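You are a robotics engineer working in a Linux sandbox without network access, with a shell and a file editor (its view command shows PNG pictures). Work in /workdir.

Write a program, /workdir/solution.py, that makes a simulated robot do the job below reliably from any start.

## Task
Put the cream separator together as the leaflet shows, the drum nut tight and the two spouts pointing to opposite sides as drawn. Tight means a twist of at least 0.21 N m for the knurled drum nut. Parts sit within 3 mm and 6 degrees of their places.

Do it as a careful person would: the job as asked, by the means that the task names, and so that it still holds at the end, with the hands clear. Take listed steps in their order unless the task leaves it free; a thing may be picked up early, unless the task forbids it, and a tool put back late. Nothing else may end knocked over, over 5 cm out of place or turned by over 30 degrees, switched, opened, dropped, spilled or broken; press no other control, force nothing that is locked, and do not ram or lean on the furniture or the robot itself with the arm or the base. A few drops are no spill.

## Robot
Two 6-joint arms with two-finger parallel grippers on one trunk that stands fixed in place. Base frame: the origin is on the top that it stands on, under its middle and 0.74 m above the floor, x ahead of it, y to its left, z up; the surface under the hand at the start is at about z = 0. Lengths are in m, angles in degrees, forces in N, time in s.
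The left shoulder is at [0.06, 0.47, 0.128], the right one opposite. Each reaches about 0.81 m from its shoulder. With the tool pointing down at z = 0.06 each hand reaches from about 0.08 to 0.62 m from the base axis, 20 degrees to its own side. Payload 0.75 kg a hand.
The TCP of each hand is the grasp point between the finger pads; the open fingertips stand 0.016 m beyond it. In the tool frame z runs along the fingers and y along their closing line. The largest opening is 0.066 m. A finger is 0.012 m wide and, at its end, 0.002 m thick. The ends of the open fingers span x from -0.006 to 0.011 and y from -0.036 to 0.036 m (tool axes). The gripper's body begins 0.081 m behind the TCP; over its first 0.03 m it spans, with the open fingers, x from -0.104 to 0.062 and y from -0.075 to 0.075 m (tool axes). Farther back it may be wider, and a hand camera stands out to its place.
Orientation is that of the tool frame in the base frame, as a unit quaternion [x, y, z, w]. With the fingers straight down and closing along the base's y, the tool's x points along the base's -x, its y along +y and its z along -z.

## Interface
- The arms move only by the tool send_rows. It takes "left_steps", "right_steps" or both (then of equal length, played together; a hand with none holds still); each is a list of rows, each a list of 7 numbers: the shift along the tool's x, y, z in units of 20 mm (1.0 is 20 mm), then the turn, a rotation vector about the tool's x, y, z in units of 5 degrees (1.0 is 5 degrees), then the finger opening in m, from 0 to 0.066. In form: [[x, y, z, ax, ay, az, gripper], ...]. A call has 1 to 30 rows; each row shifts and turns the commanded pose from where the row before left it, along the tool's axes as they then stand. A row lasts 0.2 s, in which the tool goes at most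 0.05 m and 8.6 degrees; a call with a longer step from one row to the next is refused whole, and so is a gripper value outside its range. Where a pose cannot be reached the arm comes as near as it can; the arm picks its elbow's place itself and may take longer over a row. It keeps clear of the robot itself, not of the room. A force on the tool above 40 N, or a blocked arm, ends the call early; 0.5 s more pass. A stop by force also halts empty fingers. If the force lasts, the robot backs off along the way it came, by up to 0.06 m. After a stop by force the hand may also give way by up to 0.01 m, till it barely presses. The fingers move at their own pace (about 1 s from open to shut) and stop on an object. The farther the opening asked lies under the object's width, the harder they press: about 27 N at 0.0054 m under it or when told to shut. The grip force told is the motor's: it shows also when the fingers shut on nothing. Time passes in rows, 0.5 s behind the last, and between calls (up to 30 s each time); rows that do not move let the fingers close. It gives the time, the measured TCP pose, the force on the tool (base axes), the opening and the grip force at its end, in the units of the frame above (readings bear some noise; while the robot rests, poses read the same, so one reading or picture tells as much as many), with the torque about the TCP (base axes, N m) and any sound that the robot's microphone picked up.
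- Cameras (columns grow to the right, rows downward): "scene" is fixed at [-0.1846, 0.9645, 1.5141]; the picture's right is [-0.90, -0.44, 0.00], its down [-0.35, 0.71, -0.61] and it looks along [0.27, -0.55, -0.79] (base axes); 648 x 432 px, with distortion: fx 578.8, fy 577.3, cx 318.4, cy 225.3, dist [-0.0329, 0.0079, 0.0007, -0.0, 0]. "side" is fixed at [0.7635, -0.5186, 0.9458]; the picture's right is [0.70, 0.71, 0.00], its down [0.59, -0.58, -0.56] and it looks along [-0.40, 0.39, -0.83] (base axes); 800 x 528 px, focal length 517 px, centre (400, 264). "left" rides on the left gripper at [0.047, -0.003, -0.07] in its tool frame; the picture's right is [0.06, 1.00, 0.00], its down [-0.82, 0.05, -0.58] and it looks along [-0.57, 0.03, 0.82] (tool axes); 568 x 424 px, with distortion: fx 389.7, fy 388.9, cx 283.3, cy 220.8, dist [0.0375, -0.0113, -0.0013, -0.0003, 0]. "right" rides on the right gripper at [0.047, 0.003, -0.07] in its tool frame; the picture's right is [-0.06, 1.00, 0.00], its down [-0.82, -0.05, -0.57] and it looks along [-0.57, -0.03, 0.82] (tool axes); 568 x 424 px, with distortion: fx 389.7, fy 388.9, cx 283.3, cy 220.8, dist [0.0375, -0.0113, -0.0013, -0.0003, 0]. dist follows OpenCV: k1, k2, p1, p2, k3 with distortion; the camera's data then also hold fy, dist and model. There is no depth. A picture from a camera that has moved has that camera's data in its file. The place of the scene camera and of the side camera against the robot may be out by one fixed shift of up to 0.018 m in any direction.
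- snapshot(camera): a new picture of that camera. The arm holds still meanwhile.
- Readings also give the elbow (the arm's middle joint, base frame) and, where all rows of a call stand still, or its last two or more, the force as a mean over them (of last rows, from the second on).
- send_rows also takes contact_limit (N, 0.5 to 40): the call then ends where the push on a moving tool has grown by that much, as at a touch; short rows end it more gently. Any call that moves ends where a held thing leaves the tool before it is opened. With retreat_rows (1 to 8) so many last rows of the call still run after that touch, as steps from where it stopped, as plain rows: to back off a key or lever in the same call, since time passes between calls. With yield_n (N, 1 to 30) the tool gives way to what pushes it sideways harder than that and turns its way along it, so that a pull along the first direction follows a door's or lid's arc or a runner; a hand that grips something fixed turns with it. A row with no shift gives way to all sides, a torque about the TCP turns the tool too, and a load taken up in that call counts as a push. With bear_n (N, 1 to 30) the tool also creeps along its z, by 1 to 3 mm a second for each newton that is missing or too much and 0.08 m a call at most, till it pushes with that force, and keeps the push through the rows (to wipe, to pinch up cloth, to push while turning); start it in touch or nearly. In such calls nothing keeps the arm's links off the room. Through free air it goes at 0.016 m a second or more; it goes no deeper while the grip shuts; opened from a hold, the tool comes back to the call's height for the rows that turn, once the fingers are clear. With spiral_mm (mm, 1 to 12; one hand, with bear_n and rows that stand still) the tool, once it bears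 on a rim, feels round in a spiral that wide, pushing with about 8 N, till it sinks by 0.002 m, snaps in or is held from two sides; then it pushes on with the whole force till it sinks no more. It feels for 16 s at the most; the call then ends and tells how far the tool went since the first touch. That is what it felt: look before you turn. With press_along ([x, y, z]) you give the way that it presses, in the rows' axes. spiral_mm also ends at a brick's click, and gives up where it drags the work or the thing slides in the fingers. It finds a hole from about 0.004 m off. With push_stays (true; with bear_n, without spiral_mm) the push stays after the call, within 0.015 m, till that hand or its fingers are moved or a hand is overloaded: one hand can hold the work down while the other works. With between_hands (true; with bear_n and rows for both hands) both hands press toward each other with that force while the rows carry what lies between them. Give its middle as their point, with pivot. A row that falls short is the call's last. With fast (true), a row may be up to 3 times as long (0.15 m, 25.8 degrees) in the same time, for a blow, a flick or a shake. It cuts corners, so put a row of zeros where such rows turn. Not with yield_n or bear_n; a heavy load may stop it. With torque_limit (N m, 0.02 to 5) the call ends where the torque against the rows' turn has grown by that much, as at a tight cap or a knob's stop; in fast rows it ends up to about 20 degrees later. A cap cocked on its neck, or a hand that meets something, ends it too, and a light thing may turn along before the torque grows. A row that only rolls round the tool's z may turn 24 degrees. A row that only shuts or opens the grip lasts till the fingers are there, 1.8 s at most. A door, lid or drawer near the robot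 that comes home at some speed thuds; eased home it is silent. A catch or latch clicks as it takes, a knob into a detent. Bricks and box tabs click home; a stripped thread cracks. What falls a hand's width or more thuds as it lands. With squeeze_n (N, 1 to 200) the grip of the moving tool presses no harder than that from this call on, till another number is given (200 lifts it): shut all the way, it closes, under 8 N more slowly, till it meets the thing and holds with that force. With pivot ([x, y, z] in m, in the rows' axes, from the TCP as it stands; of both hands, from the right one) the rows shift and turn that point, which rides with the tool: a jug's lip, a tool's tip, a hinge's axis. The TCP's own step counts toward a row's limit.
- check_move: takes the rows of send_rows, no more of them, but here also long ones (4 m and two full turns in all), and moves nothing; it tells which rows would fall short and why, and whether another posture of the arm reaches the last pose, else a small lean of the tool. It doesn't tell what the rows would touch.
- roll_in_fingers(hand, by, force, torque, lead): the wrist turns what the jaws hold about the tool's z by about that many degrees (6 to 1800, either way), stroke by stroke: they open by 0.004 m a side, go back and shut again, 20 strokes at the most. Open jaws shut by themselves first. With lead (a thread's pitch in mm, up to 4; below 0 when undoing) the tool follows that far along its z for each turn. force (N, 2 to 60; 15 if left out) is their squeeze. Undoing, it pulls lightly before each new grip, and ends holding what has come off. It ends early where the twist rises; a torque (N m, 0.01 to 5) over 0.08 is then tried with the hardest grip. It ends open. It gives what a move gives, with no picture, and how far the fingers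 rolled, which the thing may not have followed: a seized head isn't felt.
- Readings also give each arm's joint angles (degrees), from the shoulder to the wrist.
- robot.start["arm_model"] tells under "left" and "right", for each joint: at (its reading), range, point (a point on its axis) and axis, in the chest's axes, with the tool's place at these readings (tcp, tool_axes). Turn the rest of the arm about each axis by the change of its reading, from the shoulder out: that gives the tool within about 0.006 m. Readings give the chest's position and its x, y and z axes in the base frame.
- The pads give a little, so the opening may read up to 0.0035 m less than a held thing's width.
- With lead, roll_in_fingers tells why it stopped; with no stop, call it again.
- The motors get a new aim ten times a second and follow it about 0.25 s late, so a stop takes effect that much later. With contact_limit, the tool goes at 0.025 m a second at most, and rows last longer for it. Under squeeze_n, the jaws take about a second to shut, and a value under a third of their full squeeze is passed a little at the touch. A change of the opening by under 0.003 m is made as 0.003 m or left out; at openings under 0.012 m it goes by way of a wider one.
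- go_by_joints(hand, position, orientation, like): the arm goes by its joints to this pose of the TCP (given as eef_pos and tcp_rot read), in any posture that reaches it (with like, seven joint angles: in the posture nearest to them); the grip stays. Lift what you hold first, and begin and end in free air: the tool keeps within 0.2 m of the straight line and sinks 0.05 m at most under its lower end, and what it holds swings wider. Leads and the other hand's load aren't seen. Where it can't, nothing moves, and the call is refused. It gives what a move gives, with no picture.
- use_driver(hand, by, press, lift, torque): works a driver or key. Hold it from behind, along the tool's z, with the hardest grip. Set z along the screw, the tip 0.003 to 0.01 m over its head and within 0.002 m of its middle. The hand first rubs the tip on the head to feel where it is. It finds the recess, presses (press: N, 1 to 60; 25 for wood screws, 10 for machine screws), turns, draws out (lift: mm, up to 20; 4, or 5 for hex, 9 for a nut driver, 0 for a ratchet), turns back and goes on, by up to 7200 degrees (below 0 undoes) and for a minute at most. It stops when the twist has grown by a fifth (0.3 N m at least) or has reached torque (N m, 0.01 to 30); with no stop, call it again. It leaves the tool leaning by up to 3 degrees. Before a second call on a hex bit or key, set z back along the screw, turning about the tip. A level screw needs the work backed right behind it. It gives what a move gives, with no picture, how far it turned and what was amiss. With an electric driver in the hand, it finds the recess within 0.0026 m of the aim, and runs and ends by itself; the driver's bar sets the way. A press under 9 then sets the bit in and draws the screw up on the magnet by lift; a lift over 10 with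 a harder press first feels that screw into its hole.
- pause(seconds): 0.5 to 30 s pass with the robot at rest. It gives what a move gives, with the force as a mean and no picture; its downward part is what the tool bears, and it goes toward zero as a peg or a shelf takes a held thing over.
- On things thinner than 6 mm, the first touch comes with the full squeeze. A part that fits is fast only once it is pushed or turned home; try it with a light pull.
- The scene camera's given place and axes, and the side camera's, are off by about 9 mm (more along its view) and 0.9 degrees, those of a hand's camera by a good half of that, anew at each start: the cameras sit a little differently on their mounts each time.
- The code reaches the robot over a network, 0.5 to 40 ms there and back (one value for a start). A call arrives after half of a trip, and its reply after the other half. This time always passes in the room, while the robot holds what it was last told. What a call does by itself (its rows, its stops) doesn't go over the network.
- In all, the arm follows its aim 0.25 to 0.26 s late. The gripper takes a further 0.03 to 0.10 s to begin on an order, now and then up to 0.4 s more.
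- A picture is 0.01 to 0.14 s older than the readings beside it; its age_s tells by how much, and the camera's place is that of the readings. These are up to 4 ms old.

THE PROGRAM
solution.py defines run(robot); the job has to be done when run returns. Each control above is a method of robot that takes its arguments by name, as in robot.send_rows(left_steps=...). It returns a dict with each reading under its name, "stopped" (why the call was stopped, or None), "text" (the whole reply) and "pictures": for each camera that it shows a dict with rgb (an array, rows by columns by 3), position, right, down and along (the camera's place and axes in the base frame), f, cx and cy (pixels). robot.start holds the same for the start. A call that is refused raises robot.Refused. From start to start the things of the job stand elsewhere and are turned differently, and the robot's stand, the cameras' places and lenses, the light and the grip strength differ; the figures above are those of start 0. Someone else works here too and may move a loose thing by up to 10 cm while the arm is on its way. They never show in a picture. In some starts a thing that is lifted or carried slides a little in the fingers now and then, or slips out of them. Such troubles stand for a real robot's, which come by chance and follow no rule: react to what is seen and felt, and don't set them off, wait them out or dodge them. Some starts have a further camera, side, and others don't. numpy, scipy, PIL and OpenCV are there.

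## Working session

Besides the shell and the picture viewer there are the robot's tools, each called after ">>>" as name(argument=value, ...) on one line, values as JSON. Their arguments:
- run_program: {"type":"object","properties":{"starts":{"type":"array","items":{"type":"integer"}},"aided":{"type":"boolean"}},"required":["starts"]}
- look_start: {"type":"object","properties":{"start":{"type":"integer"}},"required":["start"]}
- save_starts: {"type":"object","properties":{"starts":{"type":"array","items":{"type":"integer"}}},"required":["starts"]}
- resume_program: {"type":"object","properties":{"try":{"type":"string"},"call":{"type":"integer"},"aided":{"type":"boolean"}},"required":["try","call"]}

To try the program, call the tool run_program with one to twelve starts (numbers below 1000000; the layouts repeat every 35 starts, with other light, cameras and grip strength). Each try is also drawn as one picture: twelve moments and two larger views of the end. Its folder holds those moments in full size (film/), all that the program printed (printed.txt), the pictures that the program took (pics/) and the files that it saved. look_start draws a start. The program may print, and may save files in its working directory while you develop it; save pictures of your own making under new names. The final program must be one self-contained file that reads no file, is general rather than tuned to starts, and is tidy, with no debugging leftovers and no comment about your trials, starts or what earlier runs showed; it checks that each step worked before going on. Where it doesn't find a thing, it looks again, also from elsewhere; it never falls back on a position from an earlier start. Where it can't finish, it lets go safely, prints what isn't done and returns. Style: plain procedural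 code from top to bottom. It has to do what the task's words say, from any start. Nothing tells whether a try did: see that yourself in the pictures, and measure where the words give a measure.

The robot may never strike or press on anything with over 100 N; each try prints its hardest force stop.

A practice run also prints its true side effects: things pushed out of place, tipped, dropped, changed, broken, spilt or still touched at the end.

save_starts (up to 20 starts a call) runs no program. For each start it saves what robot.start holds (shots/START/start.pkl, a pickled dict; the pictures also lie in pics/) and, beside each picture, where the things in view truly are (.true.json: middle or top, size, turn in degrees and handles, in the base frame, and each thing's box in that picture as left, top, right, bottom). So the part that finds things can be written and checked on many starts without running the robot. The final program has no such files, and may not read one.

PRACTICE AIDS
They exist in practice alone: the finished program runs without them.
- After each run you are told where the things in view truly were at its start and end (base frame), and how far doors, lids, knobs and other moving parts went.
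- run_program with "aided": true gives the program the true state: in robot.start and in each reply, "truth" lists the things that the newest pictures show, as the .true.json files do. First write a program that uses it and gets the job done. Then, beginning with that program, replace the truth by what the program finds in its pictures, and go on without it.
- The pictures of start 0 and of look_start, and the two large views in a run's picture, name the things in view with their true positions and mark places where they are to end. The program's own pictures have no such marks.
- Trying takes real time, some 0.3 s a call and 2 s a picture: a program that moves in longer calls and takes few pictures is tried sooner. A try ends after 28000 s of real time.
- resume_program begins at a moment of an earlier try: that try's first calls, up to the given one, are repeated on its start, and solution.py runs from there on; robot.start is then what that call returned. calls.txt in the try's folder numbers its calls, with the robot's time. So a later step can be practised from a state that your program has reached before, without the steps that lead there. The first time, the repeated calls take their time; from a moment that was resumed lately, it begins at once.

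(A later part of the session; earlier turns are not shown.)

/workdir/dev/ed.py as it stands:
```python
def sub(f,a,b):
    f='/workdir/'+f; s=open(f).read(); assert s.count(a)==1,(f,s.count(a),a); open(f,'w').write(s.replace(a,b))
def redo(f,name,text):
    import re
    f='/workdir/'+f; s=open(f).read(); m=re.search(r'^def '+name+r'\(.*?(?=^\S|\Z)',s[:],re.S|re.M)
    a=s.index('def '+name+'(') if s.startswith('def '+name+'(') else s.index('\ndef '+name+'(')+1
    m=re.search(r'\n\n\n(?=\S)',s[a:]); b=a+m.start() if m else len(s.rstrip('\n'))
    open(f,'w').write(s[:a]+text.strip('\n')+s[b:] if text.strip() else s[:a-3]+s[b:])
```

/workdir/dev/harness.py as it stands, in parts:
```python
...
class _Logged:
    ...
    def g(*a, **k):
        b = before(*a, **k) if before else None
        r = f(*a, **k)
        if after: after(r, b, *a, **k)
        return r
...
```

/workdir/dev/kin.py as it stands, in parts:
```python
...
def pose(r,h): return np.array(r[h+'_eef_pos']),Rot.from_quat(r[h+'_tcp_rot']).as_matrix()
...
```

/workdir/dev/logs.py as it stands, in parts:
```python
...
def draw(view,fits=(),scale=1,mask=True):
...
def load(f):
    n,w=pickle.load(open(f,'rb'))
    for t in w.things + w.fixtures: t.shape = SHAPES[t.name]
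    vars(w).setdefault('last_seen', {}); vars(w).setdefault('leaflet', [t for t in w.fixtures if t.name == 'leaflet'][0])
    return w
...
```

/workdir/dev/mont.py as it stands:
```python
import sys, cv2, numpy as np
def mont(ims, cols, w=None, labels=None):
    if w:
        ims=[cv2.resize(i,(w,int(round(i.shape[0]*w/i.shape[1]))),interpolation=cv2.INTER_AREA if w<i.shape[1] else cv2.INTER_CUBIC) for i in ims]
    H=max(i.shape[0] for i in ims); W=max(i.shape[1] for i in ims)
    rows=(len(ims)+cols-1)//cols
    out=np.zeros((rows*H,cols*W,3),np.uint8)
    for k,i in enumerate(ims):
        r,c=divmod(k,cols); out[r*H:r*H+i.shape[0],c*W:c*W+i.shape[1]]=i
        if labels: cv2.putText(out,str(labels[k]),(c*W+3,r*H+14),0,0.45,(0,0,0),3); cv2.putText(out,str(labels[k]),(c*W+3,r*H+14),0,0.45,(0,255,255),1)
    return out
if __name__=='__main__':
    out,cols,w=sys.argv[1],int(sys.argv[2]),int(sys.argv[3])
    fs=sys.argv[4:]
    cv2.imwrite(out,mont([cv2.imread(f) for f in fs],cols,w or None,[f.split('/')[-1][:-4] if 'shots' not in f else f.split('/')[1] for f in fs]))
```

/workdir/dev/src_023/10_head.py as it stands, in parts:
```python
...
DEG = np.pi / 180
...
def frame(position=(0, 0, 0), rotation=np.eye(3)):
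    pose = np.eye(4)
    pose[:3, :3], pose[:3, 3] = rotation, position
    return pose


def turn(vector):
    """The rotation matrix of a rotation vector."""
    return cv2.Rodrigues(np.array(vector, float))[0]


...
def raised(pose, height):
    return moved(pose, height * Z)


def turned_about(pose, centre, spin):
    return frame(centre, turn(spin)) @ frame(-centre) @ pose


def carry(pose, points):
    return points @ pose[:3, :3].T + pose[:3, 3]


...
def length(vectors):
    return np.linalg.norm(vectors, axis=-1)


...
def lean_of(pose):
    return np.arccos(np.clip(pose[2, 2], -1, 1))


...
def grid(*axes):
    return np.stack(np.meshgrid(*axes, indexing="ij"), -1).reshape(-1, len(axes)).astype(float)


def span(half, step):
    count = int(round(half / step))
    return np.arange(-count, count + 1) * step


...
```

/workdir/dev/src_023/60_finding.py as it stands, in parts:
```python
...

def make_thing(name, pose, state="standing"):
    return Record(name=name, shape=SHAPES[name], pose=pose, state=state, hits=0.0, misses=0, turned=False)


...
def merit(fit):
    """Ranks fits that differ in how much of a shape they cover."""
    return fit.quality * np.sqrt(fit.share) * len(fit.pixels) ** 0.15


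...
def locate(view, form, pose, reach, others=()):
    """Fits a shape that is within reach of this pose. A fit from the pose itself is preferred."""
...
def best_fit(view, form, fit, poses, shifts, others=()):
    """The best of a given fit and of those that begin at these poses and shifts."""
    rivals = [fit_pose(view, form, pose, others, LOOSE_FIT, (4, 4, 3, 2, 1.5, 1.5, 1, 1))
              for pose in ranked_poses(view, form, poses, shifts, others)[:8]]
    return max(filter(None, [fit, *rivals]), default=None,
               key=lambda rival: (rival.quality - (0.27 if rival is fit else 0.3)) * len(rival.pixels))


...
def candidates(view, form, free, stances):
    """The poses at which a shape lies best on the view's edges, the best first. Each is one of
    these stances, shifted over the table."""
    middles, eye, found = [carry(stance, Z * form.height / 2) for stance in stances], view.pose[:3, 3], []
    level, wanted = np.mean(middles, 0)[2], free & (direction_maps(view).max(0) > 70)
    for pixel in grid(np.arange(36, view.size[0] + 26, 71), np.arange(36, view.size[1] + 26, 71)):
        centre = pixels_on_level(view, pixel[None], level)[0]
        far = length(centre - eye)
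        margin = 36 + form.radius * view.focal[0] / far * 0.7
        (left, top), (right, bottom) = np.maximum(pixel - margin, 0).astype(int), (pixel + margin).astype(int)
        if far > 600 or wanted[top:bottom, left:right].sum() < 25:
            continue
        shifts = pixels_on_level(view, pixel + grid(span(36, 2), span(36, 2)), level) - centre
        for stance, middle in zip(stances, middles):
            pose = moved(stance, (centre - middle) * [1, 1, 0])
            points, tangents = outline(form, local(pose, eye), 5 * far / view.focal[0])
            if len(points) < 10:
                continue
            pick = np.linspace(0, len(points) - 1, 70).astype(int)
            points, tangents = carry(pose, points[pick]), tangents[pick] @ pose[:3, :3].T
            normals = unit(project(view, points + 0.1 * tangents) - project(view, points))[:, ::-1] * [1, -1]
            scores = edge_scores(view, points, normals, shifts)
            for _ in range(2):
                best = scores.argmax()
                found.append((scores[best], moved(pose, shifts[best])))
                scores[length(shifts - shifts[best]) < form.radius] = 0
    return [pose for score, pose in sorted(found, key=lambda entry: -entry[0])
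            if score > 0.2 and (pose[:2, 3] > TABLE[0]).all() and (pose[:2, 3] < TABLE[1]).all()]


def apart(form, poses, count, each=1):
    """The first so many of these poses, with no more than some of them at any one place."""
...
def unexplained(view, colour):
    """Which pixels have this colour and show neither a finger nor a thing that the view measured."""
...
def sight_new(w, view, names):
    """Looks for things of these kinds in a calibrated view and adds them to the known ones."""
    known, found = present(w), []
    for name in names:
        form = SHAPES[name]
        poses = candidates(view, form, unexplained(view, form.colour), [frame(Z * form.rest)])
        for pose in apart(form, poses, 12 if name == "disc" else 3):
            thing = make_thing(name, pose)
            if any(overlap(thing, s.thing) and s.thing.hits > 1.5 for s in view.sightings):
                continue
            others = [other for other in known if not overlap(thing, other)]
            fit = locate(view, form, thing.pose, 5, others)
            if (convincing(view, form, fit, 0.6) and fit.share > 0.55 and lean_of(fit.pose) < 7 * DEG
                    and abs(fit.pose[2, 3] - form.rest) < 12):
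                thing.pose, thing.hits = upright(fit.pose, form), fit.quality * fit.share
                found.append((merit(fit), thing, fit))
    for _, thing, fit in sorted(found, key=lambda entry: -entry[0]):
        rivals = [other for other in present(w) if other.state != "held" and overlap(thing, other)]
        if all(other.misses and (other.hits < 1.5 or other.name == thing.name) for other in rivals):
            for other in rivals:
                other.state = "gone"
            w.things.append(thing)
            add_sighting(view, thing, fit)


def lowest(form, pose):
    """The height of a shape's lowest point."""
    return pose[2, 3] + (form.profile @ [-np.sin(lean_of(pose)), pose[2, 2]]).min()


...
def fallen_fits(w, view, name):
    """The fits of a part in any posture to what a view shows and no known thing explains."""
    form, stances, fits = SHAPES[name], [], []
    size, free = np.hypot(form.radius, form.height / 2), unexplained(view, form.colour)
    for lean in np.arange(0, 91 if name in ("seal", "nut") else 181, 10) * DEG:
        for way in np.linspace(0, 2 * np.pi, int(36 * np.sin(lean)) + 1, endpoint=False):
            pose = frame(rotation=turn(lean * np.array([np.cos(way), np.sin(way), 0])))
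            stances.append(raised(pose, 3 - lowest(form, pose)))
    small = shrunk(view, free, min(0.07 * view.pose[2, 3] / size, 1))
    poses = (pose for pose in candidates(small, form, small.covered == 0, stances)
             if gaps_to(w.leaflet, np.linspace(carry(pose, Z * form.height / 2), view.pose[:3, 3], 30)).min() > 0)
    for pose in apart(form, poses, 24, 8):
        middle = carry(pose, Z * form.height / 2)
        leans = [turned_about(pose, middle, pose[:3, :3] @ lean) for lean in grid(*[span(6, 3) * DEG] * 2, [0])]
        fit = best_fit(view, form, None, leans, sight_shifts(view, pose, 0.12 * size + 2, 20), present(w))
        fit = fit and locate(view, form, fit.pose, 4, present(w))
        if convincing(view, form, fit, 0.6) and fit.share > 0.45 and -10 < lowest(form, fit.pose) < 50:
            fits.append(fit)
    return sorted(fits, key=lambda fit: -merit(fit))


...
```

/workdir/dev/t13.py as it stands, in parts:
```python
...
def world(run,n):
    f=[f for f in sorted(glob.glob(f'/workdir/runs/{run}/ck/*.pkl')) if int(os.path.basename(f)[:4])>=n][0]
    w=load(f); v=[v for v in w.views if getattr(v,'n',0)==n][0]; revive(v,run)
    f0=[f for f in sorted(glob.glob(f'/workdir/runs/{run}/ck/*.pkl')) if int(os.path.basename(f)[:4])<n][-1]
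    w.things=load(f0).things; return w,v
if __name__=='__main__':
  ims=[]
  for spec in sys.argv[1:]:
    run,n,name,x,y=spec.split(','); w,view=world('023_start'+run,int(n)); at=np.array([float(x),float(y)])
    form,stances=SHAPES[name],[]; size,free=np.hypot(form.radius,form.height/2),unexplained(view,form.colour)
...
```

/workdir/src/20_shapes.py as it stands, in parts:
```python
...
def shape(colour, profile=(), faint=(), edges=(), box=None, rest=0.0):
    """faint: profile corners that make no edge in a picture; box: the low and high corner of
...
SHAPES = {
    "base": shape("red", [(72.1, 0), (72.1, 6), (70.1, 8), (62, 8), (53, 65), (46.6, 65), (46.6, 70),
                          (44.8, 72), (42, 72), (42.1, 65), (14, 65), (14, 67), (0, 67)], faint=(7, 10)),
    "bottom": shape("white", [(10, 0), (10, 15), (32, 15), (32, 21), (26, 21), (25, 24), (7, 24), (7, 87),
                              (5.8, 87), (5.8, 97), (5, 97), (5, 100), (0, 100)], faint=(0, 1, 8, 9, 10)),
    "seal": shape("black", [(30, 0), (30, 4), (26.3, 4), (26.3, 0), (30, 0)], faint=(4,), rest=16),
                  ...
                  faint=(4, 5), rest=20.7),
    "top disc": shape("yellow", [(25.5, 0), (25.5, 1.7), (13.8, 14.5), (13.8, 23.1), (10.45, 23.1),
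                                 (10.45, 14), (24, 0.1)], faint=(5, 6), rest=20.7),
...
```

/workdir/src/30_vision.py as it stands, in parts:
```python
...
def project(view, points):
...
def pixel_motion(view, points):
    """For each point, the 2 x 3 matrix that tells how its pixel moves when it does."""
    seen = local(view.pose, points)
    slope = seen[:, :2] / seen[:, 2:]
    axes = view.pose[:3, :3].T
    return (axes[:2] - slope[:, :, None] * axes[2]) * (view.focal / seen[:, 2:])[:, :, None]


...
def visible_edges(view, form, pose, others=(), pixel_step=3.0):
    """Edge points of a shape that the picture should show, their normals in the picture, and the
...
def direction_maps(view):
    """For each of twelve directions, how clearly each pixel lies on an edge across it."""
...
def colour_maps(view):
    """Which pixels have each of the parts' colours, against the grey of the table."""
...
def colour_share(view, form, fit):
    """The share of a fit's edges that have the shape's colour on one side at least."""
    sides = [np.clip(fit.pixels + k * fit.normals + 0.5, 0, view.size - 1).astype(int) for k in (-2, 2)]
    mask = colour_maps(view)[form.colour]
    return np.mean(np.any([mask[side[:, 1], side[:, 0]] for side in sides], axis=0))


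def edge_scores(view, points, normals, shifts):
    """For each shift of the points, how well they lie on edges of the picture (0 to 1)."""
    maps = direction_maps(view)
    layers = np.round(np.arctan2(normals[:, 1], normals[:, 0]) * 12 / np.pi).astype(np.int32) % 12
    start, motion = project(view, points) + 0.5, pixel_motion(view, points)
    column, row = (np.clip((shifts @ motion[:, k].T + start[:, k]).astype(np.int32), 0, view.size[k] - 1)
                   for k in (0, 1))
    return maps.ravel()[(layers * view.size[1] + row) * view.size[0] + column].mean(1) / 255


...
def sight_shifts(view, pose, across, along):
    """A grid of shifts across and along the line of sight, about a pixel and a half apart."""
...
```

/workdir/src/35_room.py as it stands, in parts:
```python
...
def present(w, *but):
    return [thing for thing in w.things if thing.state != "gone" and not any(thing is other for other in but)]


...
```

View /workdir/dev/v/a.png

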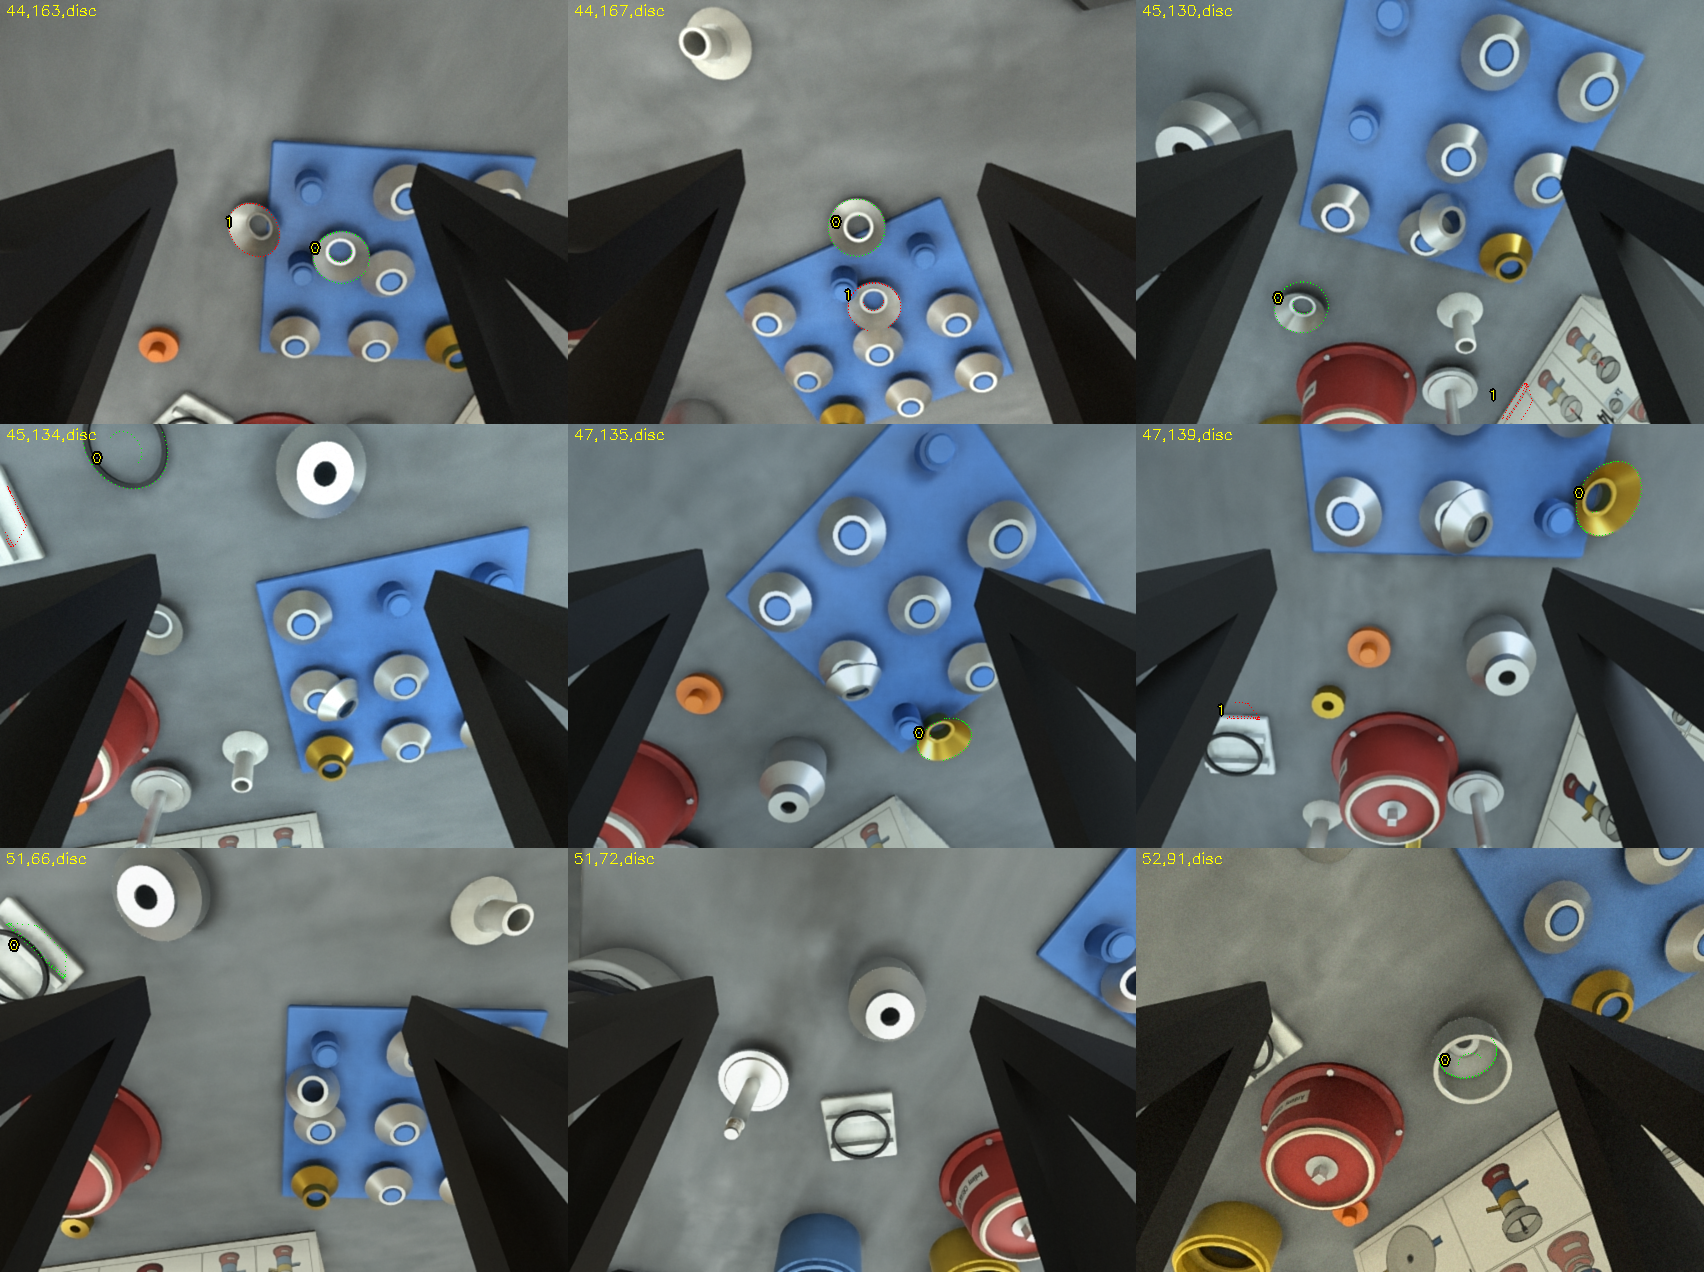

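```bash
cd /workdir; cat > dev/t15.py <<'E'
"""detection benchmark"""
import sys; sys.path.insert(0,'/workdir/dev')
from t13 import *
import t13, logs
from multiprocessing import Pool
B='''44,163,disc,383,228 44,167,disc,383,228 45,130,disc,426,189 45,134,disc,426,189 47,135,disc,356,204 47,139,disc,356,204 51,66,disc,381,169
45,56,disc,323,33 44,99,disc,296,229 43,57,disc,452,197 48,104,disc,403,133 52,95,disc,355,347 63,76,disc,0,0 63,186,disc,0,0 71,276,disc,351,249 71,278,disc,351,249
44,141,bottom,301,-152 44,137,bottom,301,-152 71,157,bottom,230,-96 71,161,bottom,230,-96 47,243,bottom,427,-140 48,148,float,541,-83 48,150,float,541,-83 71,324,float,540,-10 71,317,float,540,-10
50,59,nut,0,0 50,65,nut,0,0 45,175,tap,524,-272 63,58,tap,523,-103 47,96,top disc,472,-9 47,191,hood,692,205 52,76,hood,421,189 44,207,skim spout,365,-204 63,234,seal,254,-100 46,87,distributor,402,240 51,119,cream spout,539,-328'''.replace('top disc','top_disc').replace(' spout','_spout').split()
def prepare(run,n):
    w,view=world('023_start'+run,int(n))
    f=[f for f in sorted(glob.glob(f'/workdir/runs/023_start{run}/ck/*.pkl')) if int(os.path.basename(f)[:4])>=int(n)][0]
    later=load(f)
    w.things=[t for t in w.things if t.state not in('held','gone')]
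    w.things=[t for t in w.things if not any(s.thing.name==t.name and length((s.thing.pose-t.pose)[:3,3])<8 for s in view.sightings)]+[s.thing for s in view.sightings]
    for t in w.things:
        if t.state=='gone': t.state='standing'
    return w,view
def one(spec):
    run,n,name,x,y=spec.split(','); name=name.replace('_',' '); w,view=prepare(run,n); t=time.time()
    F=fallen_fits(w,view,name); t=time.time()-t; form=SHAPES[name]; keep=[]
    for f in F:
        if all(length((f.pose-g.pose)[:3,3])>form.radius for g in keep): keep.append(f)
    hit=[i for i,f in enumerate(keep) if min(length(carry(f.pose,Z*form.height*k)[:2]-[float(x),float(y)]) for k in (0,.5))<15]
    txt=f'{"OK " if hit[:1]==[0] else "ok " if hit else "-- "}{spec} {t:.0f}s '+' | '.join(f'{f.pose[:3,3].round()} L{lean_of(f.pose)/DEG:.0f} q{f.quality:.2f} sh{f.share:.2f} low{lowest(form,f.pose):.0f} m{merit(f):.2f}' for f in keep[:2])
    im=draw(view,[(f.pixels,str(i),[(0,255,0),(0,0,255),(255,0,0)][i]) for i,f in enumerate(keep[:3])],1,False)
    cv2.putText(im,spec,(5,15),0,.5,(0,255,255),1); cv2.imwrite(f'/workdir/dev/v/b_{run}_{n}.png',im); return txt
if __name__=='__main__':
    for t in Pool(2).imap(one,[b for b in B if not sys.argv[1:] or any(a in b for a in sys.argv[1:])],1): print(t,flush=True)
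E
python - <<'E'
import sys; sys.path.insert(0,'/workdir/dev')
from ed import *
redo('src/60_finding.py','shrunk','''
def foreign(w, view, colour):
    """Which pixels lie on or beside this colour, but on no finger and no edge of a known thing."""
    known = np.zeros(view.covered.shape, np.uint8)
    for thing in present(w):
        column, row = (project(view, visible_edges(view, thing.shape, thing.pose, (), 1.5)[0]) + 0.5).astype(int).T
        known[row, column] = 1
    tinted = colour_maps(view)[colour].astype(np.uint8)
    return (cv2.dilate(tinted, np.ones((7, 7))) > cv2.dilate(known, np.ones((5, 5)))) & (view.covered == 0)


def shrunk(view, free, scale):
    """A smaller copy of a view, in which only edges on the free pixels count."""
    size = (view.size * scale).astype(int)
    rgb, shown = (cv2.resize(image, size, interpolation=cv2.INTER_AREA) for image in (view.rgb, free.astype(np.uint8)))
    return Record(rgb=rgb, covered=1 - shown, directions=None, pose=view.pose, size=size,
                  focal=view.focal * size / view.size, centre=(view.centre + 0.5) * size / view.size - 0.5,
                  lens=view.lens)
''')
sub('src/60_finding.py','unexplained(view, form.colour)\n    for lean','foreign(w, view, form.colour)\n    for lean')
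sub('src/60_finding.py','raised(pose, 3 - lowest(form, pose))','raised(pose, 6 - lowest(form, pose))')
E
OMP_NUM_THREADS=1 python dev/t15.py
```

```text
OK 44,163,disc,383,228 17s [381. 228.  23.] L171 q0.85 sh1.00 low6 m1.66
OK 44,167,disc,383,228 19s [383. 228.  21.] L170 q0.89 sh0.94 low3 m1.67
OK 45,130,disc,426,189 21s [427. 181.  20.] L40 q0.77 sh0.96 low4 m1.57
ok 45,134,disc,426,189 22s [294. 182.  23.] L74 q0.73 sh1.00 low-1 m1.51 | [430. 183.  17.] L38 q0.67 sh0.86 low1 m1.24
-- 47,135,disc,356,204 18s [313. 399.  15.] L106 q0.65 sh0.90 low-10 m1.25
-- 47,139,disc,356,204 21s [143.  -7.  14.] L129 q0.62 sh0.59 low-7 m0.87
-- 51,66,disc,381,169 21s [556.  17.  39.] L41 q0.69 sh1.00 low22 m1.33 | [574. -55.  23.] L42 q0.61 sh1.00 low6 m1.16
-- 45,56,disc,323,33 23s [325.  51.  26.] L155 q0.75 sh1.00 low6 m1.46 | [586.  88.  48.] L128 q0.63 sh1.00 low27 m1.26
OK 44,99,disc,296,229 20s [297. 229.  19.] L155 q1.00 sh1.00 low-1 m1.93
-- 43,57,disc,452,197 19s [611.  56.  25.] L128 q0.66 sh1.00 low3 m1.28 | [610.  -5.  14.] L132 q0.62 sh1.00 low-7 m1.19
OK 48,104,disc,403,133 21s [405. 133.   6.] L18 q0.88 sh1.00 low-2 m1.82
-- 52,95,disc,355,347 20s [429. 186.  20.] L65 q0.66 sh0.90 low-3 m1.25 | [542. 121.  12.] L56 q0.62 sh1.00 low-9 m1.21
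-- 63,76,disc,0,0 20s 
-- 63,186,disc,0,0 18s [633. 126.  23.] L94 q0.86 sh0.96 low-3 m1.66 | [405. 193.  21.] L79 q0.76 sh1.00 low-4 m1.58
-- 71,276,disc,351,249 17s [388. 120.  37.] L165 q0.77 sh0.87 low19 m1.38
-- 71,278,disc,351,249 19s [246. -31.  52.] L122 q0.72 sh0.90 low29 m1.39
-- 44,141,bottom,301,-152 8s 
-- 44,137,bottom,301,-152 9s [563. -61.  85.] L128 q0.65 sh0.97 low19 m1.37 | [540. -93.  56.] L52 q0.64 sh1.00 low41 m1.36
-- 71,157,bottom,230,-96 10s 
-- 71,161,bottom,230,-96 10s 
OK 47,243,bottom,427,-140 10s [ 428. -138.   34.] L109 q0.76 sh1.00 low-3 m1.54 | [465. -62.  37.] L67 q0.61 sh1.00 low13 m1.31
-- 48,148,float,541,-83 6s 
-- 48,150,float,541,-83 2s 
OK 71,324,float,540,-10 5s [551.  -5.  14.] L134 q0.93 sh0.86 low-8 m1.53
-- 71,317,float,540,-10 9s 
-- 50,59,nut,0,0 5s [ 441. -314.   29.] L60 q0.90 sh1.00 low15 m1.73 | [ 443. -294.   32.] L60 q0.91 sh0.96 low18 m1.71
-- 50,65,nut,0,0 5s [ 466. -292.    5.] L49 q0.90 sh1.00 low-7 m1.69 | [ 411. -286.   49.] L51 q0.81 sh1.00 low37 m1.57
OK 45,175,tap,524,-272 9s [ 523. -273.    7.] L84 q0.72 sh1.00 low1 m1.43
ok 63,58,tap,523,-103 8s [ 477. -121.   83.] L121 q0.65 sh0.78 low32 m1.12 | [ 520. -106.   13.] L92 q0.68 sh0.68 low-1 m1.05
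OK 47,96,top_disc,472,-9 7s [472.  -8.  25.] L118 q0.82 sh1.00 low2 m1.69 | [ 325. -191.   22.] L97 q0.81 sh0.74 low-4 m1.33
OK 47,191,hood,692,205 11s [694. 205.  46.] L119 q0.84 sh0.98 low0 m1.81
OK 52,76,hood,421,189 13s [421. 189.  62.] L180 q0.89 sh1.00 low0 m1.82 | [565.  -7.  48.] L129 q0.89 sh0.60 low-5 m1.18
OK 44,207,skim_spout,365,-204 8s [ 366. -203.   50.] L90 q0.85 sh1.00 low-1 m1.98
-- 63,234,seal,254,-100 9s [ 582. -151.   37.] L66 q0.99 sh1.00 low10 m2.16 | [ 585. -104.   31.] L66 q0.98 sh1.00 low4 m2.10
OK 46,87,distributor,402,240 16s [403. 241.  31.] L106 q0.61 sh1.00 low6 m1.29
OK 51,119,cream_spout,539,-328 8s [ 538. -328.    6.] L5 q0.76 sh0.62 low2 m1.49
```

```bash
cd /workdir; python dev/mont.py dev/v/a.png 3 568 dev/v/b_47_139.png dev/v/b_51_66.png dev/v/b_43_57.png dev/v/b_44_141.png dev/v/b_71_157.png dev/v/b_48_148.png dev/v/b_50_59.png dev/v/b_71_276.png dev/v/b_63_186.png
```

```text
(no output)
```

View /workdir/dev/v/a.png

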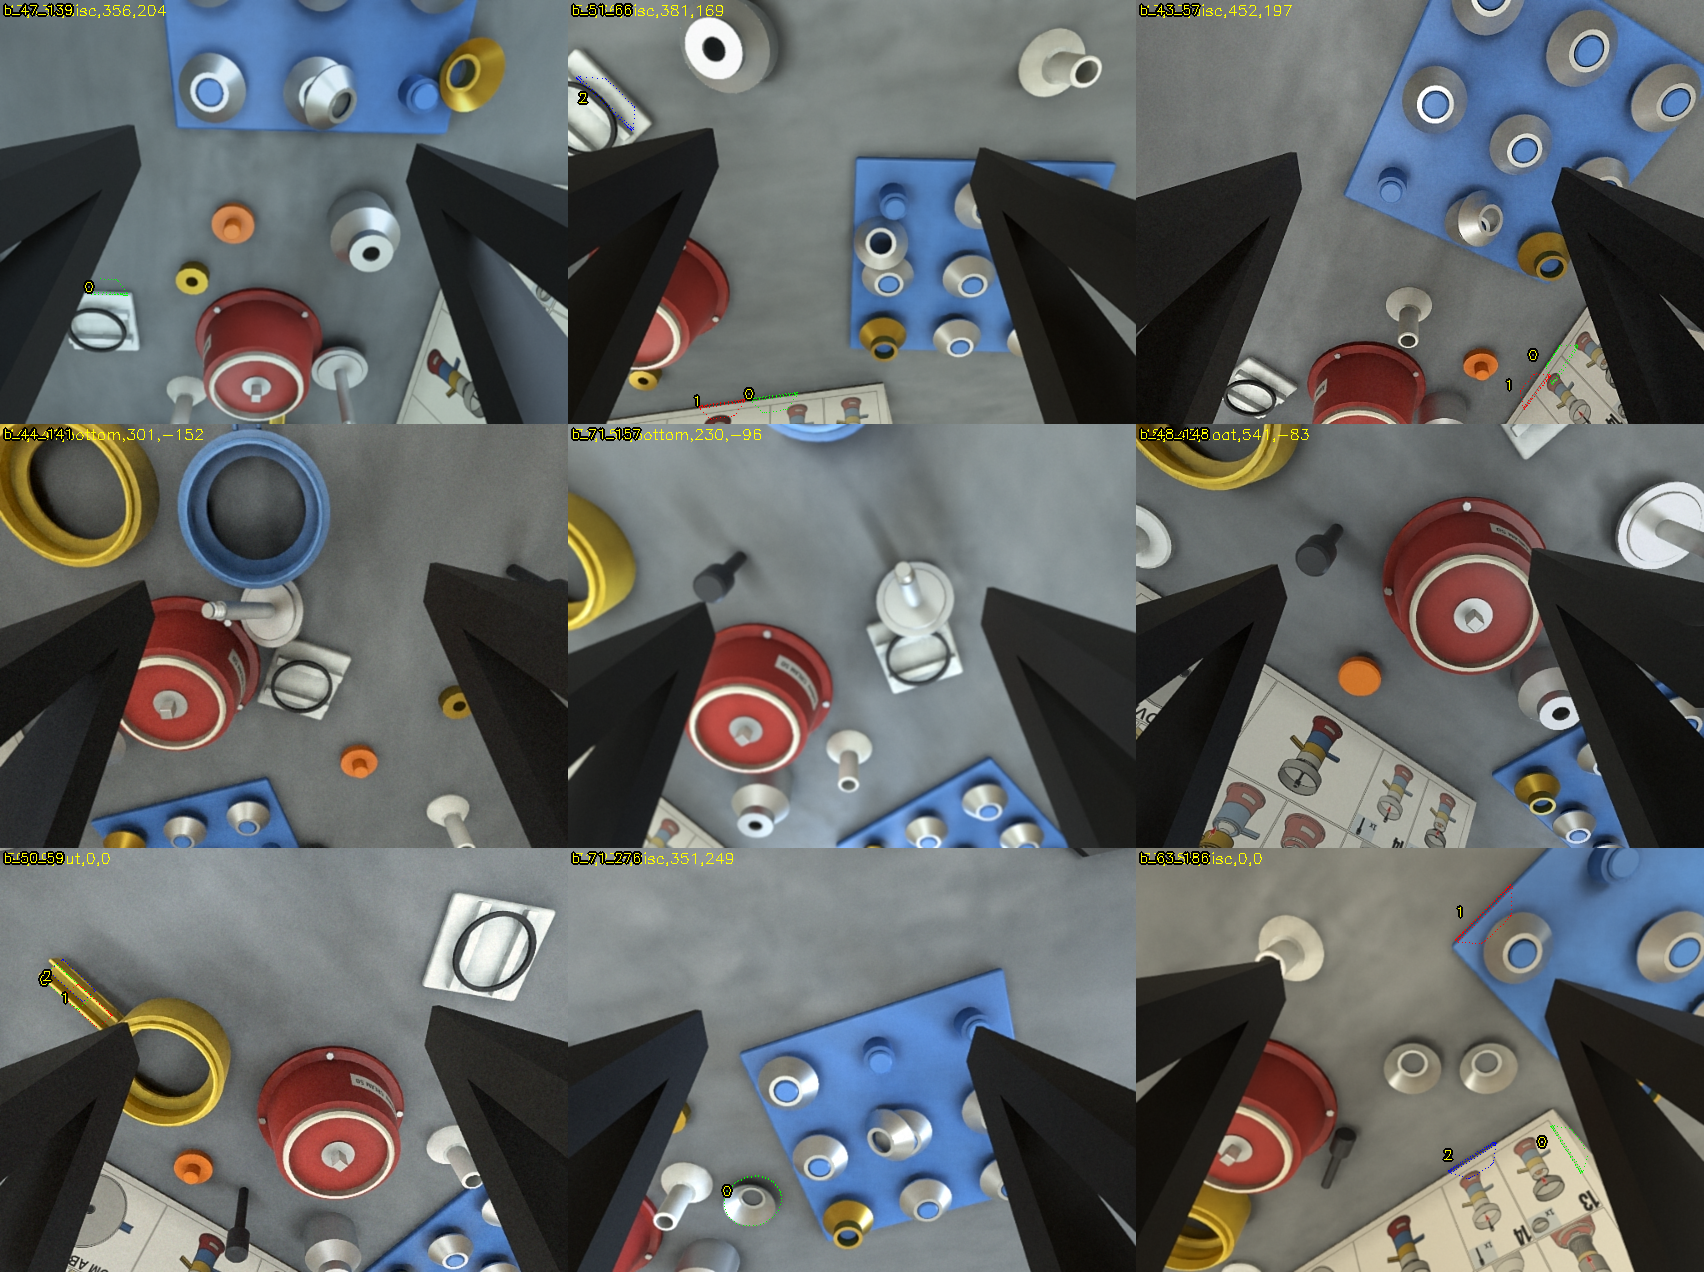

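```bash
cd /workdir; python - <<'E'
import sys; sys.path.insert(0,'/workdir/dev')
from ed import *
redo('src/30_vision.py','edge_scores','''
def edge_scores(view, points, normals, shifts, groups=1):
    """For each shift of the points, how well they lie on edges of the picture (0 to 1). With
    several groups of directions, a good score needs edges in each of them."""
    maps = direction_maps(view)
    layers = np.round(np.arctan2(normals[:, 1], normals[:, 0]) * 12 / np.pi).astype(np.int32) % 12
    start, motion = project(view, points) + 0.5, pixel_motion(view, points)
    column, row = (np.clip((shifts @ motion[:, k].T + start[:, k]).astype(np.int32), 0, view.size[k] - 1)
                   for k in (0, 1))
    members = (layers[:, None] * groups // 12 == np.arange(groups)).astype(np.float32)
    means = maps.ravel()[(layers * view.size[1] + row) * view.size[0] + column] @ members / (members.sum(0) + 1)
    return (means / 255).prod(1) ** (1 / groups)
''')
sub('src/60_finding.py','scores = edge_scores(view, points, normals, shifts)\n            for _ in range(2)','scores = edge_scores(view, points, normals, shifts, 4)\n            for _ in range(2)')
sub('src/60_finding.py','if score > 0.2 and','if score > 0.15 and')
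sub('src/60_finding.py','''    tinted = colour_maps(view)[colour].astype(np.uint8)
''','''    sheet = project(view, carry(w.leaflet.pose, grid([0], span(210, 30), np.linspace(8, 290, 10))))
    cv2.fillConvexPoly(known, cv2.convexHull(sheet.astype(np.int32)), 1)
    tinted = colour_maps(view)[colour].astype(np.uint8)
''')
E
OMP_NUM_THREADS=1 python dev/t15.py
```

```text
OK 44,163,disc,383,228 18s [381. 228.  23.] L171 q0.85 sh1.00 low6 m1.66
OK 44,167,disc,383,228 19s [383. 228.  21.] L170 q0.88 sh0.94 low4 m1.65 | [303. 226.   1.] L25 q0.95 sh0.73 low-10 m1.61
OK 45,130,disc,426,189 22s [427. 182.  20.] L36 q0.82 sh0.95 low5 m1.67 | [325.  60.  36.] L165 q0.66 sh1.00 low18 m1.28
OK 45,134,disc,426,189 23s [431. 183.  17.] L38 q0.68 sh0.85 low1 m1.26 | [315.  45.  30.] L163 q0.73 sh0.59 low12 m1.01
-- 47,135,disc,356,204 17s [392. -74.  12.] L140 q0.60 sh0.51 low-8 m0.76
-- 47,139,disc,356,204 19s 
OK 51,66,disc,381,169 20s [392. 166.  20.] L29 q0.93 sh1.00 low7 m1.88
-- 45,56,disc,323,33 22s [325.  51.  26.] L155 q0.75 sh1.00 low6 m1.46 | [484.  79.   5.] L3 q0.72 sh0.59 low4 m1.03
OK 44,99,disc,296,229 19s [297. 229.  19.] L155 q1.00 sh1.00 low-1 m1.93
-- 43,57,disc,452,197 18s [ 290. -107.   12.] L159 q0.61 sh0.85 low-6 m1.03
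OK 48,104,disc,403,133 22s [405. 133.   6.] L18 q0.88 sh1.00 low-2 m1.82
-- 52,95,disc,355,347 20s [429. 186.  20.] L65 q0.66 sh0.90 low-3 m1.25
-- 63,76,disc,0,0 19s [488. 132.  37.] L165 q0.75 sh0.88 low19 m1.35
-- 63,186,disc,0,0 17s 
-- 71,276,disc,351,249 17s [388. 120.  37.] L165 q0.77 sh0.87 low19 m1.38 | [439. 321.  10.] L45 q0.63 sh0.69 low-9 m1.00
-- 71,278,disc,351,249 20s [389. 114.  43.] L167 q0.70 sh0.89 low26 m1.29
-- 44,141,bottom,301,-152 9s 
-- 44,137,bottom,301,-152 9s [ 316. -121.   -2.] L35 q0.77 sh0.85 low-8 m1.56
-- 71,157,bottom,230,-96 9s 
-- 71,161,bottom,230,-96 10s 
OK 47,243,bottom,427,-140 9s [ 428. -138.   34.] L109 q0.76 sh1.00 low-3 m1.54
-- 48,148,float,541,-83 5s 
-- 48,150,float,541,-83 2s 
OK 71,324,float,540,-10 4s [551.  -5.  14.] L134 q0.93 sh0.86 low-8 m1.53
-- 71,317,float,540,-10 7s 
-- 50,59,nut,0,0 2s 
-- 50,65,nut,0,0 3s [ 439. -320.   10.] L47 q0.65 sh1.00 low-2 m1.23
OK 45,175,tap,524,-272 7s [ 523. -273.    7.] L85 q0.71 sh1.00 low1 m1.41
OK 63,58,tap,523,-103 5s [ 524. -103.    6.] L86 q0.81 sh0.67 low-1 m1.24
OK 47,96,top_disc,472,-9 5s [472.  -9.  25.] L118 q0.82 sh1.00 low1 m1.70
OK 47,191,hood,692,205 10s [694. 205.  46.] L119 q0.84 sh0.98 low0 m1.81
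OK 52,76,hood,421,189 12s [421. 189.  62.] L180 q0.89 sh1.00 low0 m1.82
OK 44,207,skim_spout,365,-204 5s [ 366. -203.   50.] L90 q0.85 sh1.00 low-1 m1.99
-- 63,234,seal,254,-100 8s 
OK 46,87,distributor,402,240 15s [403. 241.  31.] L106 q0.61 sh1.00 low6 m1.29 | [555. 165.  48.] L141 q0.60 sh0.90 low0 m1.16
OK 51,119,cream_spout,539,-328 5s [ 538. -328.    6.] L5 q0.76 sh0.62 low2 m1.49
```

```bash
cd /workdir; cat > dev/t16.py <<'E'
"""usage: t16.py run,view,name,col,row : stages of fallen_fits near a pixel"""
import sys; sys.path.insert(0,'/workdir/dev')
from t15 import *
def dbg(spec):
    run,n,name,x,y=spec.split(','); name=name.replace('_',' '); w,view=prepare(run,n); at=np.array([float(x),float(y)]); out=[]
    form,stances=SHAPES[name],[]; size,free=np.hypot(form.radius,form.height/2),foreign(w,view,form.colour)
    for lean in np.arange(0,181,10)*DEG:
        for way in np.linspace(0,2*np.pi,int(36*np.sin(lean))+1,endpoint=False):
            pose=frame(rotation=turn(lean*np.array([np.cos(way),np.sin(way),0]))); stances.append(raised(pose,6-lowest(form,pose)))
    small=shrunk(view,free,min(0.07*view.pose[2,3]/size,1)); C=candidates(small,form,small.covered==0,stances)
    out.append(f'{spec} {len(C)} {small.size} eye {view.pose[:3,3].round()}'); F=[]
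    for i,pose in enumerate(apart(form,C,24,8)):
        middle=carry(pose,Z*form.height/2)
        if length(project(view,middle[None])[0]-at)>40: continue
        leans=[turned_about(pose,middle,pose[:3,:3]@lean) for lean in grid(*[span(6,3)*DEG]*2,[0])]
        fit=best_fit(view,form,None,leans,sight_shifts(view,pose,0.12*size+2,20),present(w)); fit=fit and locate(view,form,fit.pose,4,present(w))
        if fit: out.append(f'  {i} {middle.round()} {pose[:3,2]} -> {fit.pose[:3,3].round()} {fit.pose[:3,2]} q{fit.quality:.2f} sh{fit.share:.2f} col{colour_share(view,form,fit):.2f} low{lowest(form,fit.pose):.0f} n{len(fit.pixels)}'); F.append(fit)
    im=draw(view,[(f.pixels,'') for f in sorted(F,key=lambda f:-merit(f))[:1]],2); im[cv2.resize(free.astype(np.uint8),None,fx=2,fy=2)==0]//=2
    e=cv2.cvtColor(cv2.resize(direction_maps(small).max(0),im.shape[1::-1],interpolation=cv2.INTER_NEAREST),cv2.COLOR_GRAY2BGR)
    c=np.clip((at*2).astype(int),150,np.array(im.shape[1::-1])-150); return '\n'.join(out),np.vstack([k[c[1]-150:c[1]+150,c[0]-150:c[0]+150] for k in (im,e)])
if __name__=='__main__':
    R=Pool(2).map(dbg,sys.argv[1:],1)
    for t,_ in R: print(t)
    cv2.imwrite('/workdir/dev/v/a.png',np.hstack([im for _,im in R]))
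E
OMP_NUM_THREADS=1 python dev/t16.py 63,186,disc,352,220 47,139,disc,330,95 43,57,disc,338,220 71,157,bottom,345,170 48,148,float,224,252 44,141,bottom,262,188
```

```text
63,186,disc,352,220 457 [477 356] eye [345. 183. 319.]
  8 [495. 125.  18.] [-0.34 -0.04 -0.94] -> [499. 128.  41.] [-0.21 -0.11 -0.97] q0.44 sh0.86 col1.00 low23 n91
  9 [492. 128.  19.] [-0.49  0.09 -0.87] -> [505. 127.  17.] [-0.52  0.16 -0.84] q0.49 sh0.74 col1.00 low-3 n85
  10 [506. 127.  25.] [-0.43 -0.25  0.87] -> [524. 123.  -9.] [-0.64 -0.13  0.76] q0.73 sh0.38 col1.00 low-26 n51
  11 [494. 120.  19.] [-0.43 -0.25 -0.87] -> [500. 126.  30.] [-0.32 -0.36 -0.88] q0.54 sh0.76 col1.00 low11 n84
  12 [495. 128.  18.] [-0.32  0.12 -0.94] -> [510. 127.   7.] [-0.31  0.12 -0.94] q0.55 sh0.70 col1.00 low-12 n71
  13 [499. 130.  18.] [-0.23  0.26 -0.94] -> [518. 125.  -9.] [-0.27  0.23 -0.93] q0.51 sh0.70 col1.00 low-28 n69
  14 [504. 129.  28.] [-0.45 -0.45  0.77] -> [525. 124. -11.] [-0.64 -0.23  0.73] q0.69 sh0.39 col1.00 low-29 n51
  15 [494. 131.  19.] [-0.43  0.25 -0.87] -> [510. 126.   9.] [-0.51  0.19 -0.84] q0.48 sh0.58 col1.00 low-11 n66
  18 [490. 149.  22.] [-0.6   0.48 -0.64] -> [488. 150.  47.] [-0.52  0.51 -0.68] q0.26 sh0.98 col0.88 low27 n121
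47,139,disc,330,95 607 [503 375] eye [306. 258. 337.]
  3 [353. 189.  30.] [ 0.63 -0.75 -0.17] -> [351. 194.   8.] [ 0.49 -0.78 -0.39] q0.53 sh0.76 col0.83 low-16 n87
  4 [355. 203.  25.] [ 0.8  -0.33 -0.5 ] -> [347. 205.  21.] [ 0.83 -0.12 -0.54] q0.54 sh0.69 col1.00 low-1 n79
  14 [357. 203.  28.] [ 0.9  -0.26 -0.34] -> [349. 203.  14.] [ 0.86 -0.18 -0.47] q0.55 sh0.66 col1.00 low-9 n77
  16 [351. 193.  28.] [ 0.49 -0.8  -0.34] -> [351. 196.   2.] [ 0.34 -0.77 -0.54] q0.69 sh0.60 col1.00 low-20 n59
  20 [353. 203.  28.] [ 0.84 -0.42 -0.34] -> [347. 206.  37.] [ 0.8  -0.42 -0.43] q0.48 sh0.79 col0.83 low13 n99
43,57,disc,338,220 400 [504 376] eye [346. 333. 337.]
71,157,bottom,345,170 345 [223 166] eye [ 210. -202.  334.]
  0 [233. -59.  28.] [ 0.34  0.88 -0.34] -> [227. -87.  32.] [ 0.32  0.7  -0.64] q0.48 sh1.00 col1.00 low-36 n115
  1 [226. -71.  42.] [ 0.17  0.75 -0.64] -> [231. -86.  35.] [ 0.1   0.58 -0.81] q0.76 sh1.00 col1.00 low-48 n98
  2 [ 240. -103.   56.] [ 0.17  0.04 -0.98] -> [230. -88.  77.] [ 0.2  -0.08 -0.98] q0.41 sh1.00 col1.00 low-22 n123
  3 [ 236. -110.   56.] [ 0.   -0.17 -0.98] -> [230. -87.  73.] [ 0.17 -0.08 -0.98] q0.42 sh1.00 col1.00 low-26 n123
  4 [ 245. -111.   55.] [ 0.28 -0.19 -0.94] -> [229. -88.  78.] [ 0.21 -0.09 -0.97] q0.42 sh1.00 col0.99 low-21 n124
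  5 [ 235. -104.   56.] [ 0. -0. -1.] -> [230. -87.  74.] [ 0.17 -0.08 -0.98] q0.43 sh1.00 col1.00 low-25 n123
  6 [211. -79.  48.] [-0.45  0.45 -0.77] -> [233. -84.  36.] [-0.04  0.45 -0.89] q0.78 sh1.00 col1.00 low-55 n88
  7 [239. -97.  56.] [ 0.08  0.16 -0.98] -> [229. -87.  75.] [ 0.22 -0.06 -0.97] q0.41 sh1.00 col0.99 low-24 n119
  8 [208. -92.  52.] [-0.49  0.09 -0.87] -> [233. -79.  38.] [-0.01  0.23 -0.97] q0.82 sh1.00 col1.00 low-61 n94
  9 [ 243. -105.   55.] [ 0.34 -0.04 -0.94] -> [229. -88.  76.] [ 0.23 -0.07 -0.97] q0.39 sh1.00 col0.99 low-23 n123
  10 [225. -65.  35.] [ 0.17  0.85 -0.5 ] -> [230. -86.  35.] [ 0.11  0.59 -0.8 ] q0.77 sh1.00 col1.00 low-48 n98
  11 [202. -87.  48.] [-0.62  0.17 -0.77] -> [237. -81.  39.] [-0.27  0.23 -0.94] q0.46 sh1.00 col1.00 low-56 n103
  12 [244. -96.  55.] [ 0.23  0.26 -0.94] -> [ 224. -103.  124.] [ 0.44  0.02 -0.9 ] q0.34 sh1.00 col1.00 low31 n146
  13 [ 239. -112.   55.] [ 0.16 -0.3  -0.94] -> [230. -88.  76.] [ 0.19 -0.09 -0.98] q0.41 sh1.00 col0.99 low-23 n123
  14 [210. -88.  52.] [-0.43  0.25 -0.87] -> [234. -81.  38.] [-0.07  0.32 -0.95] q0.83 sh1.00 col1.00 low-58 n90
  15 [232. -69.  35.] [ 0.33  0.8  -0.5 ] -> [230. -86.  35.] [ 0.11  0.58 -0.8 ] q0.79 sh1.00 col1.00 low-48 n98
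  16 [213. -75.  48.] [-0.32  0.56 -0.77] -> [232. -85.  35.] [ 0.03  0.53 -0.85] q0.78 sh1.00 col1.00 low-52 n94
  17 [207. -86.  48.] [-0.56  0.32 -0.77] -> [234. -82.  38.] [-0.07  0.35 -0.94] q0.81 sh1.00 col1.00 low-58 n88
  18 [234. -65.  28.] [ 0.49  0.8  -0.34] -> [225. -91.  32.] [ 0.39  0.75 -0.53] q0.38 sh0.98 col1.00 low-26 n124
  19 [237. -67.  35.] [ 0.48  0.72 -0.5 ] -> [230. -86.  35.] [ 0.12  0.58 -0.8 ] q0.78 sh1.00 col1.00 low-48 n98
  21 [240. -80.  28.] [ 0.9   0.26 -0.34] -> [209. -79.  14.] [ 0.89  0.32 -0.33] q0.32 sh1.00 col1.00 low-24 n142
  22 [204. -99.  52.] [-0.49 -0.09 -0.87] -> [238. -86.  53.] [-0.31  0.12 -0.94] q0.49 sh1.00 col1.00 low-43 n112
48,148,float,224,252 501 [555 414] eye [ 339. -182.  326.]
  0 [530. -91.  18.] [ 0. -0. -1.] -> [542. -85.  11.] [ 0.05  0.02 -1.  ] q0.89 sh1.00 col1.00 low-13 n63
  1 [534. -88.  20.] [ 0.56  0.32 -0.77] -> [544. -85.   4.] [ 0.57  0.2  -0.8 ] q0.75 sh1.00 col1.00 low-19 n52
  2 [531. -92.  19.] [ 0.14 -0.11 -0.98] -> [543. -85.  11.] [ 0.05  0.01 -1.  ] q0.89 sh1.00 col1.00 low-13 n63
  3 [530. -91.  19.] [-0.17  0.04 -0.98] -> [542. -85.  12.] [ 0.04  0.02 -1.  ] q0.87 sh1.00 col1.00 low-12 n63
  4 [529. -89.  19.] [-0.08  0.16 -0.98] -> [542. -85.  11.] [ 0.04  0.03 -1.  ] q0.87 sh1.00 col1.00 low-13 n63
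  5 [537. -88.  20.] [ 0.69  0.33 -0.64] -> [543. -85.   5.] [ 0.53  0.34 -0.77] q0.74 sh1.00 col1.00 low-18 n54
  6 [530. -91.  19.] [ 0.08  0.16 -0.98] -> [543. -85.  11.] [ 0.04  0.03 -1.  ] q0.90 sh1.00 col1.00 low-14 n63
  7 [536. -87.  20.] [ 0.6   0.48 -0.64] -> [541. -86.   8.] [ 0.66  0.34 -0.67] q0.69 sh1.00 col1.00 low-14 n58
  8 [ 524. -101.   28.] [-0.34 -0.93  0.17] -> [523. -91.  33.] [-0.31 -0.81  0.5 ] q0.44 sh1.00 col0.82 low16 n118
  9 [ 522. -102.   29.] [ 0.87 -0.    0.5 ] -> [524. -97.  -4.] [0.8  0.14 0.59] q0.32 sh1.00 col0.61 low-20 n100
44,141,bottom,262,188 185 [223 167] eye [ 304. -259.  334.]
```

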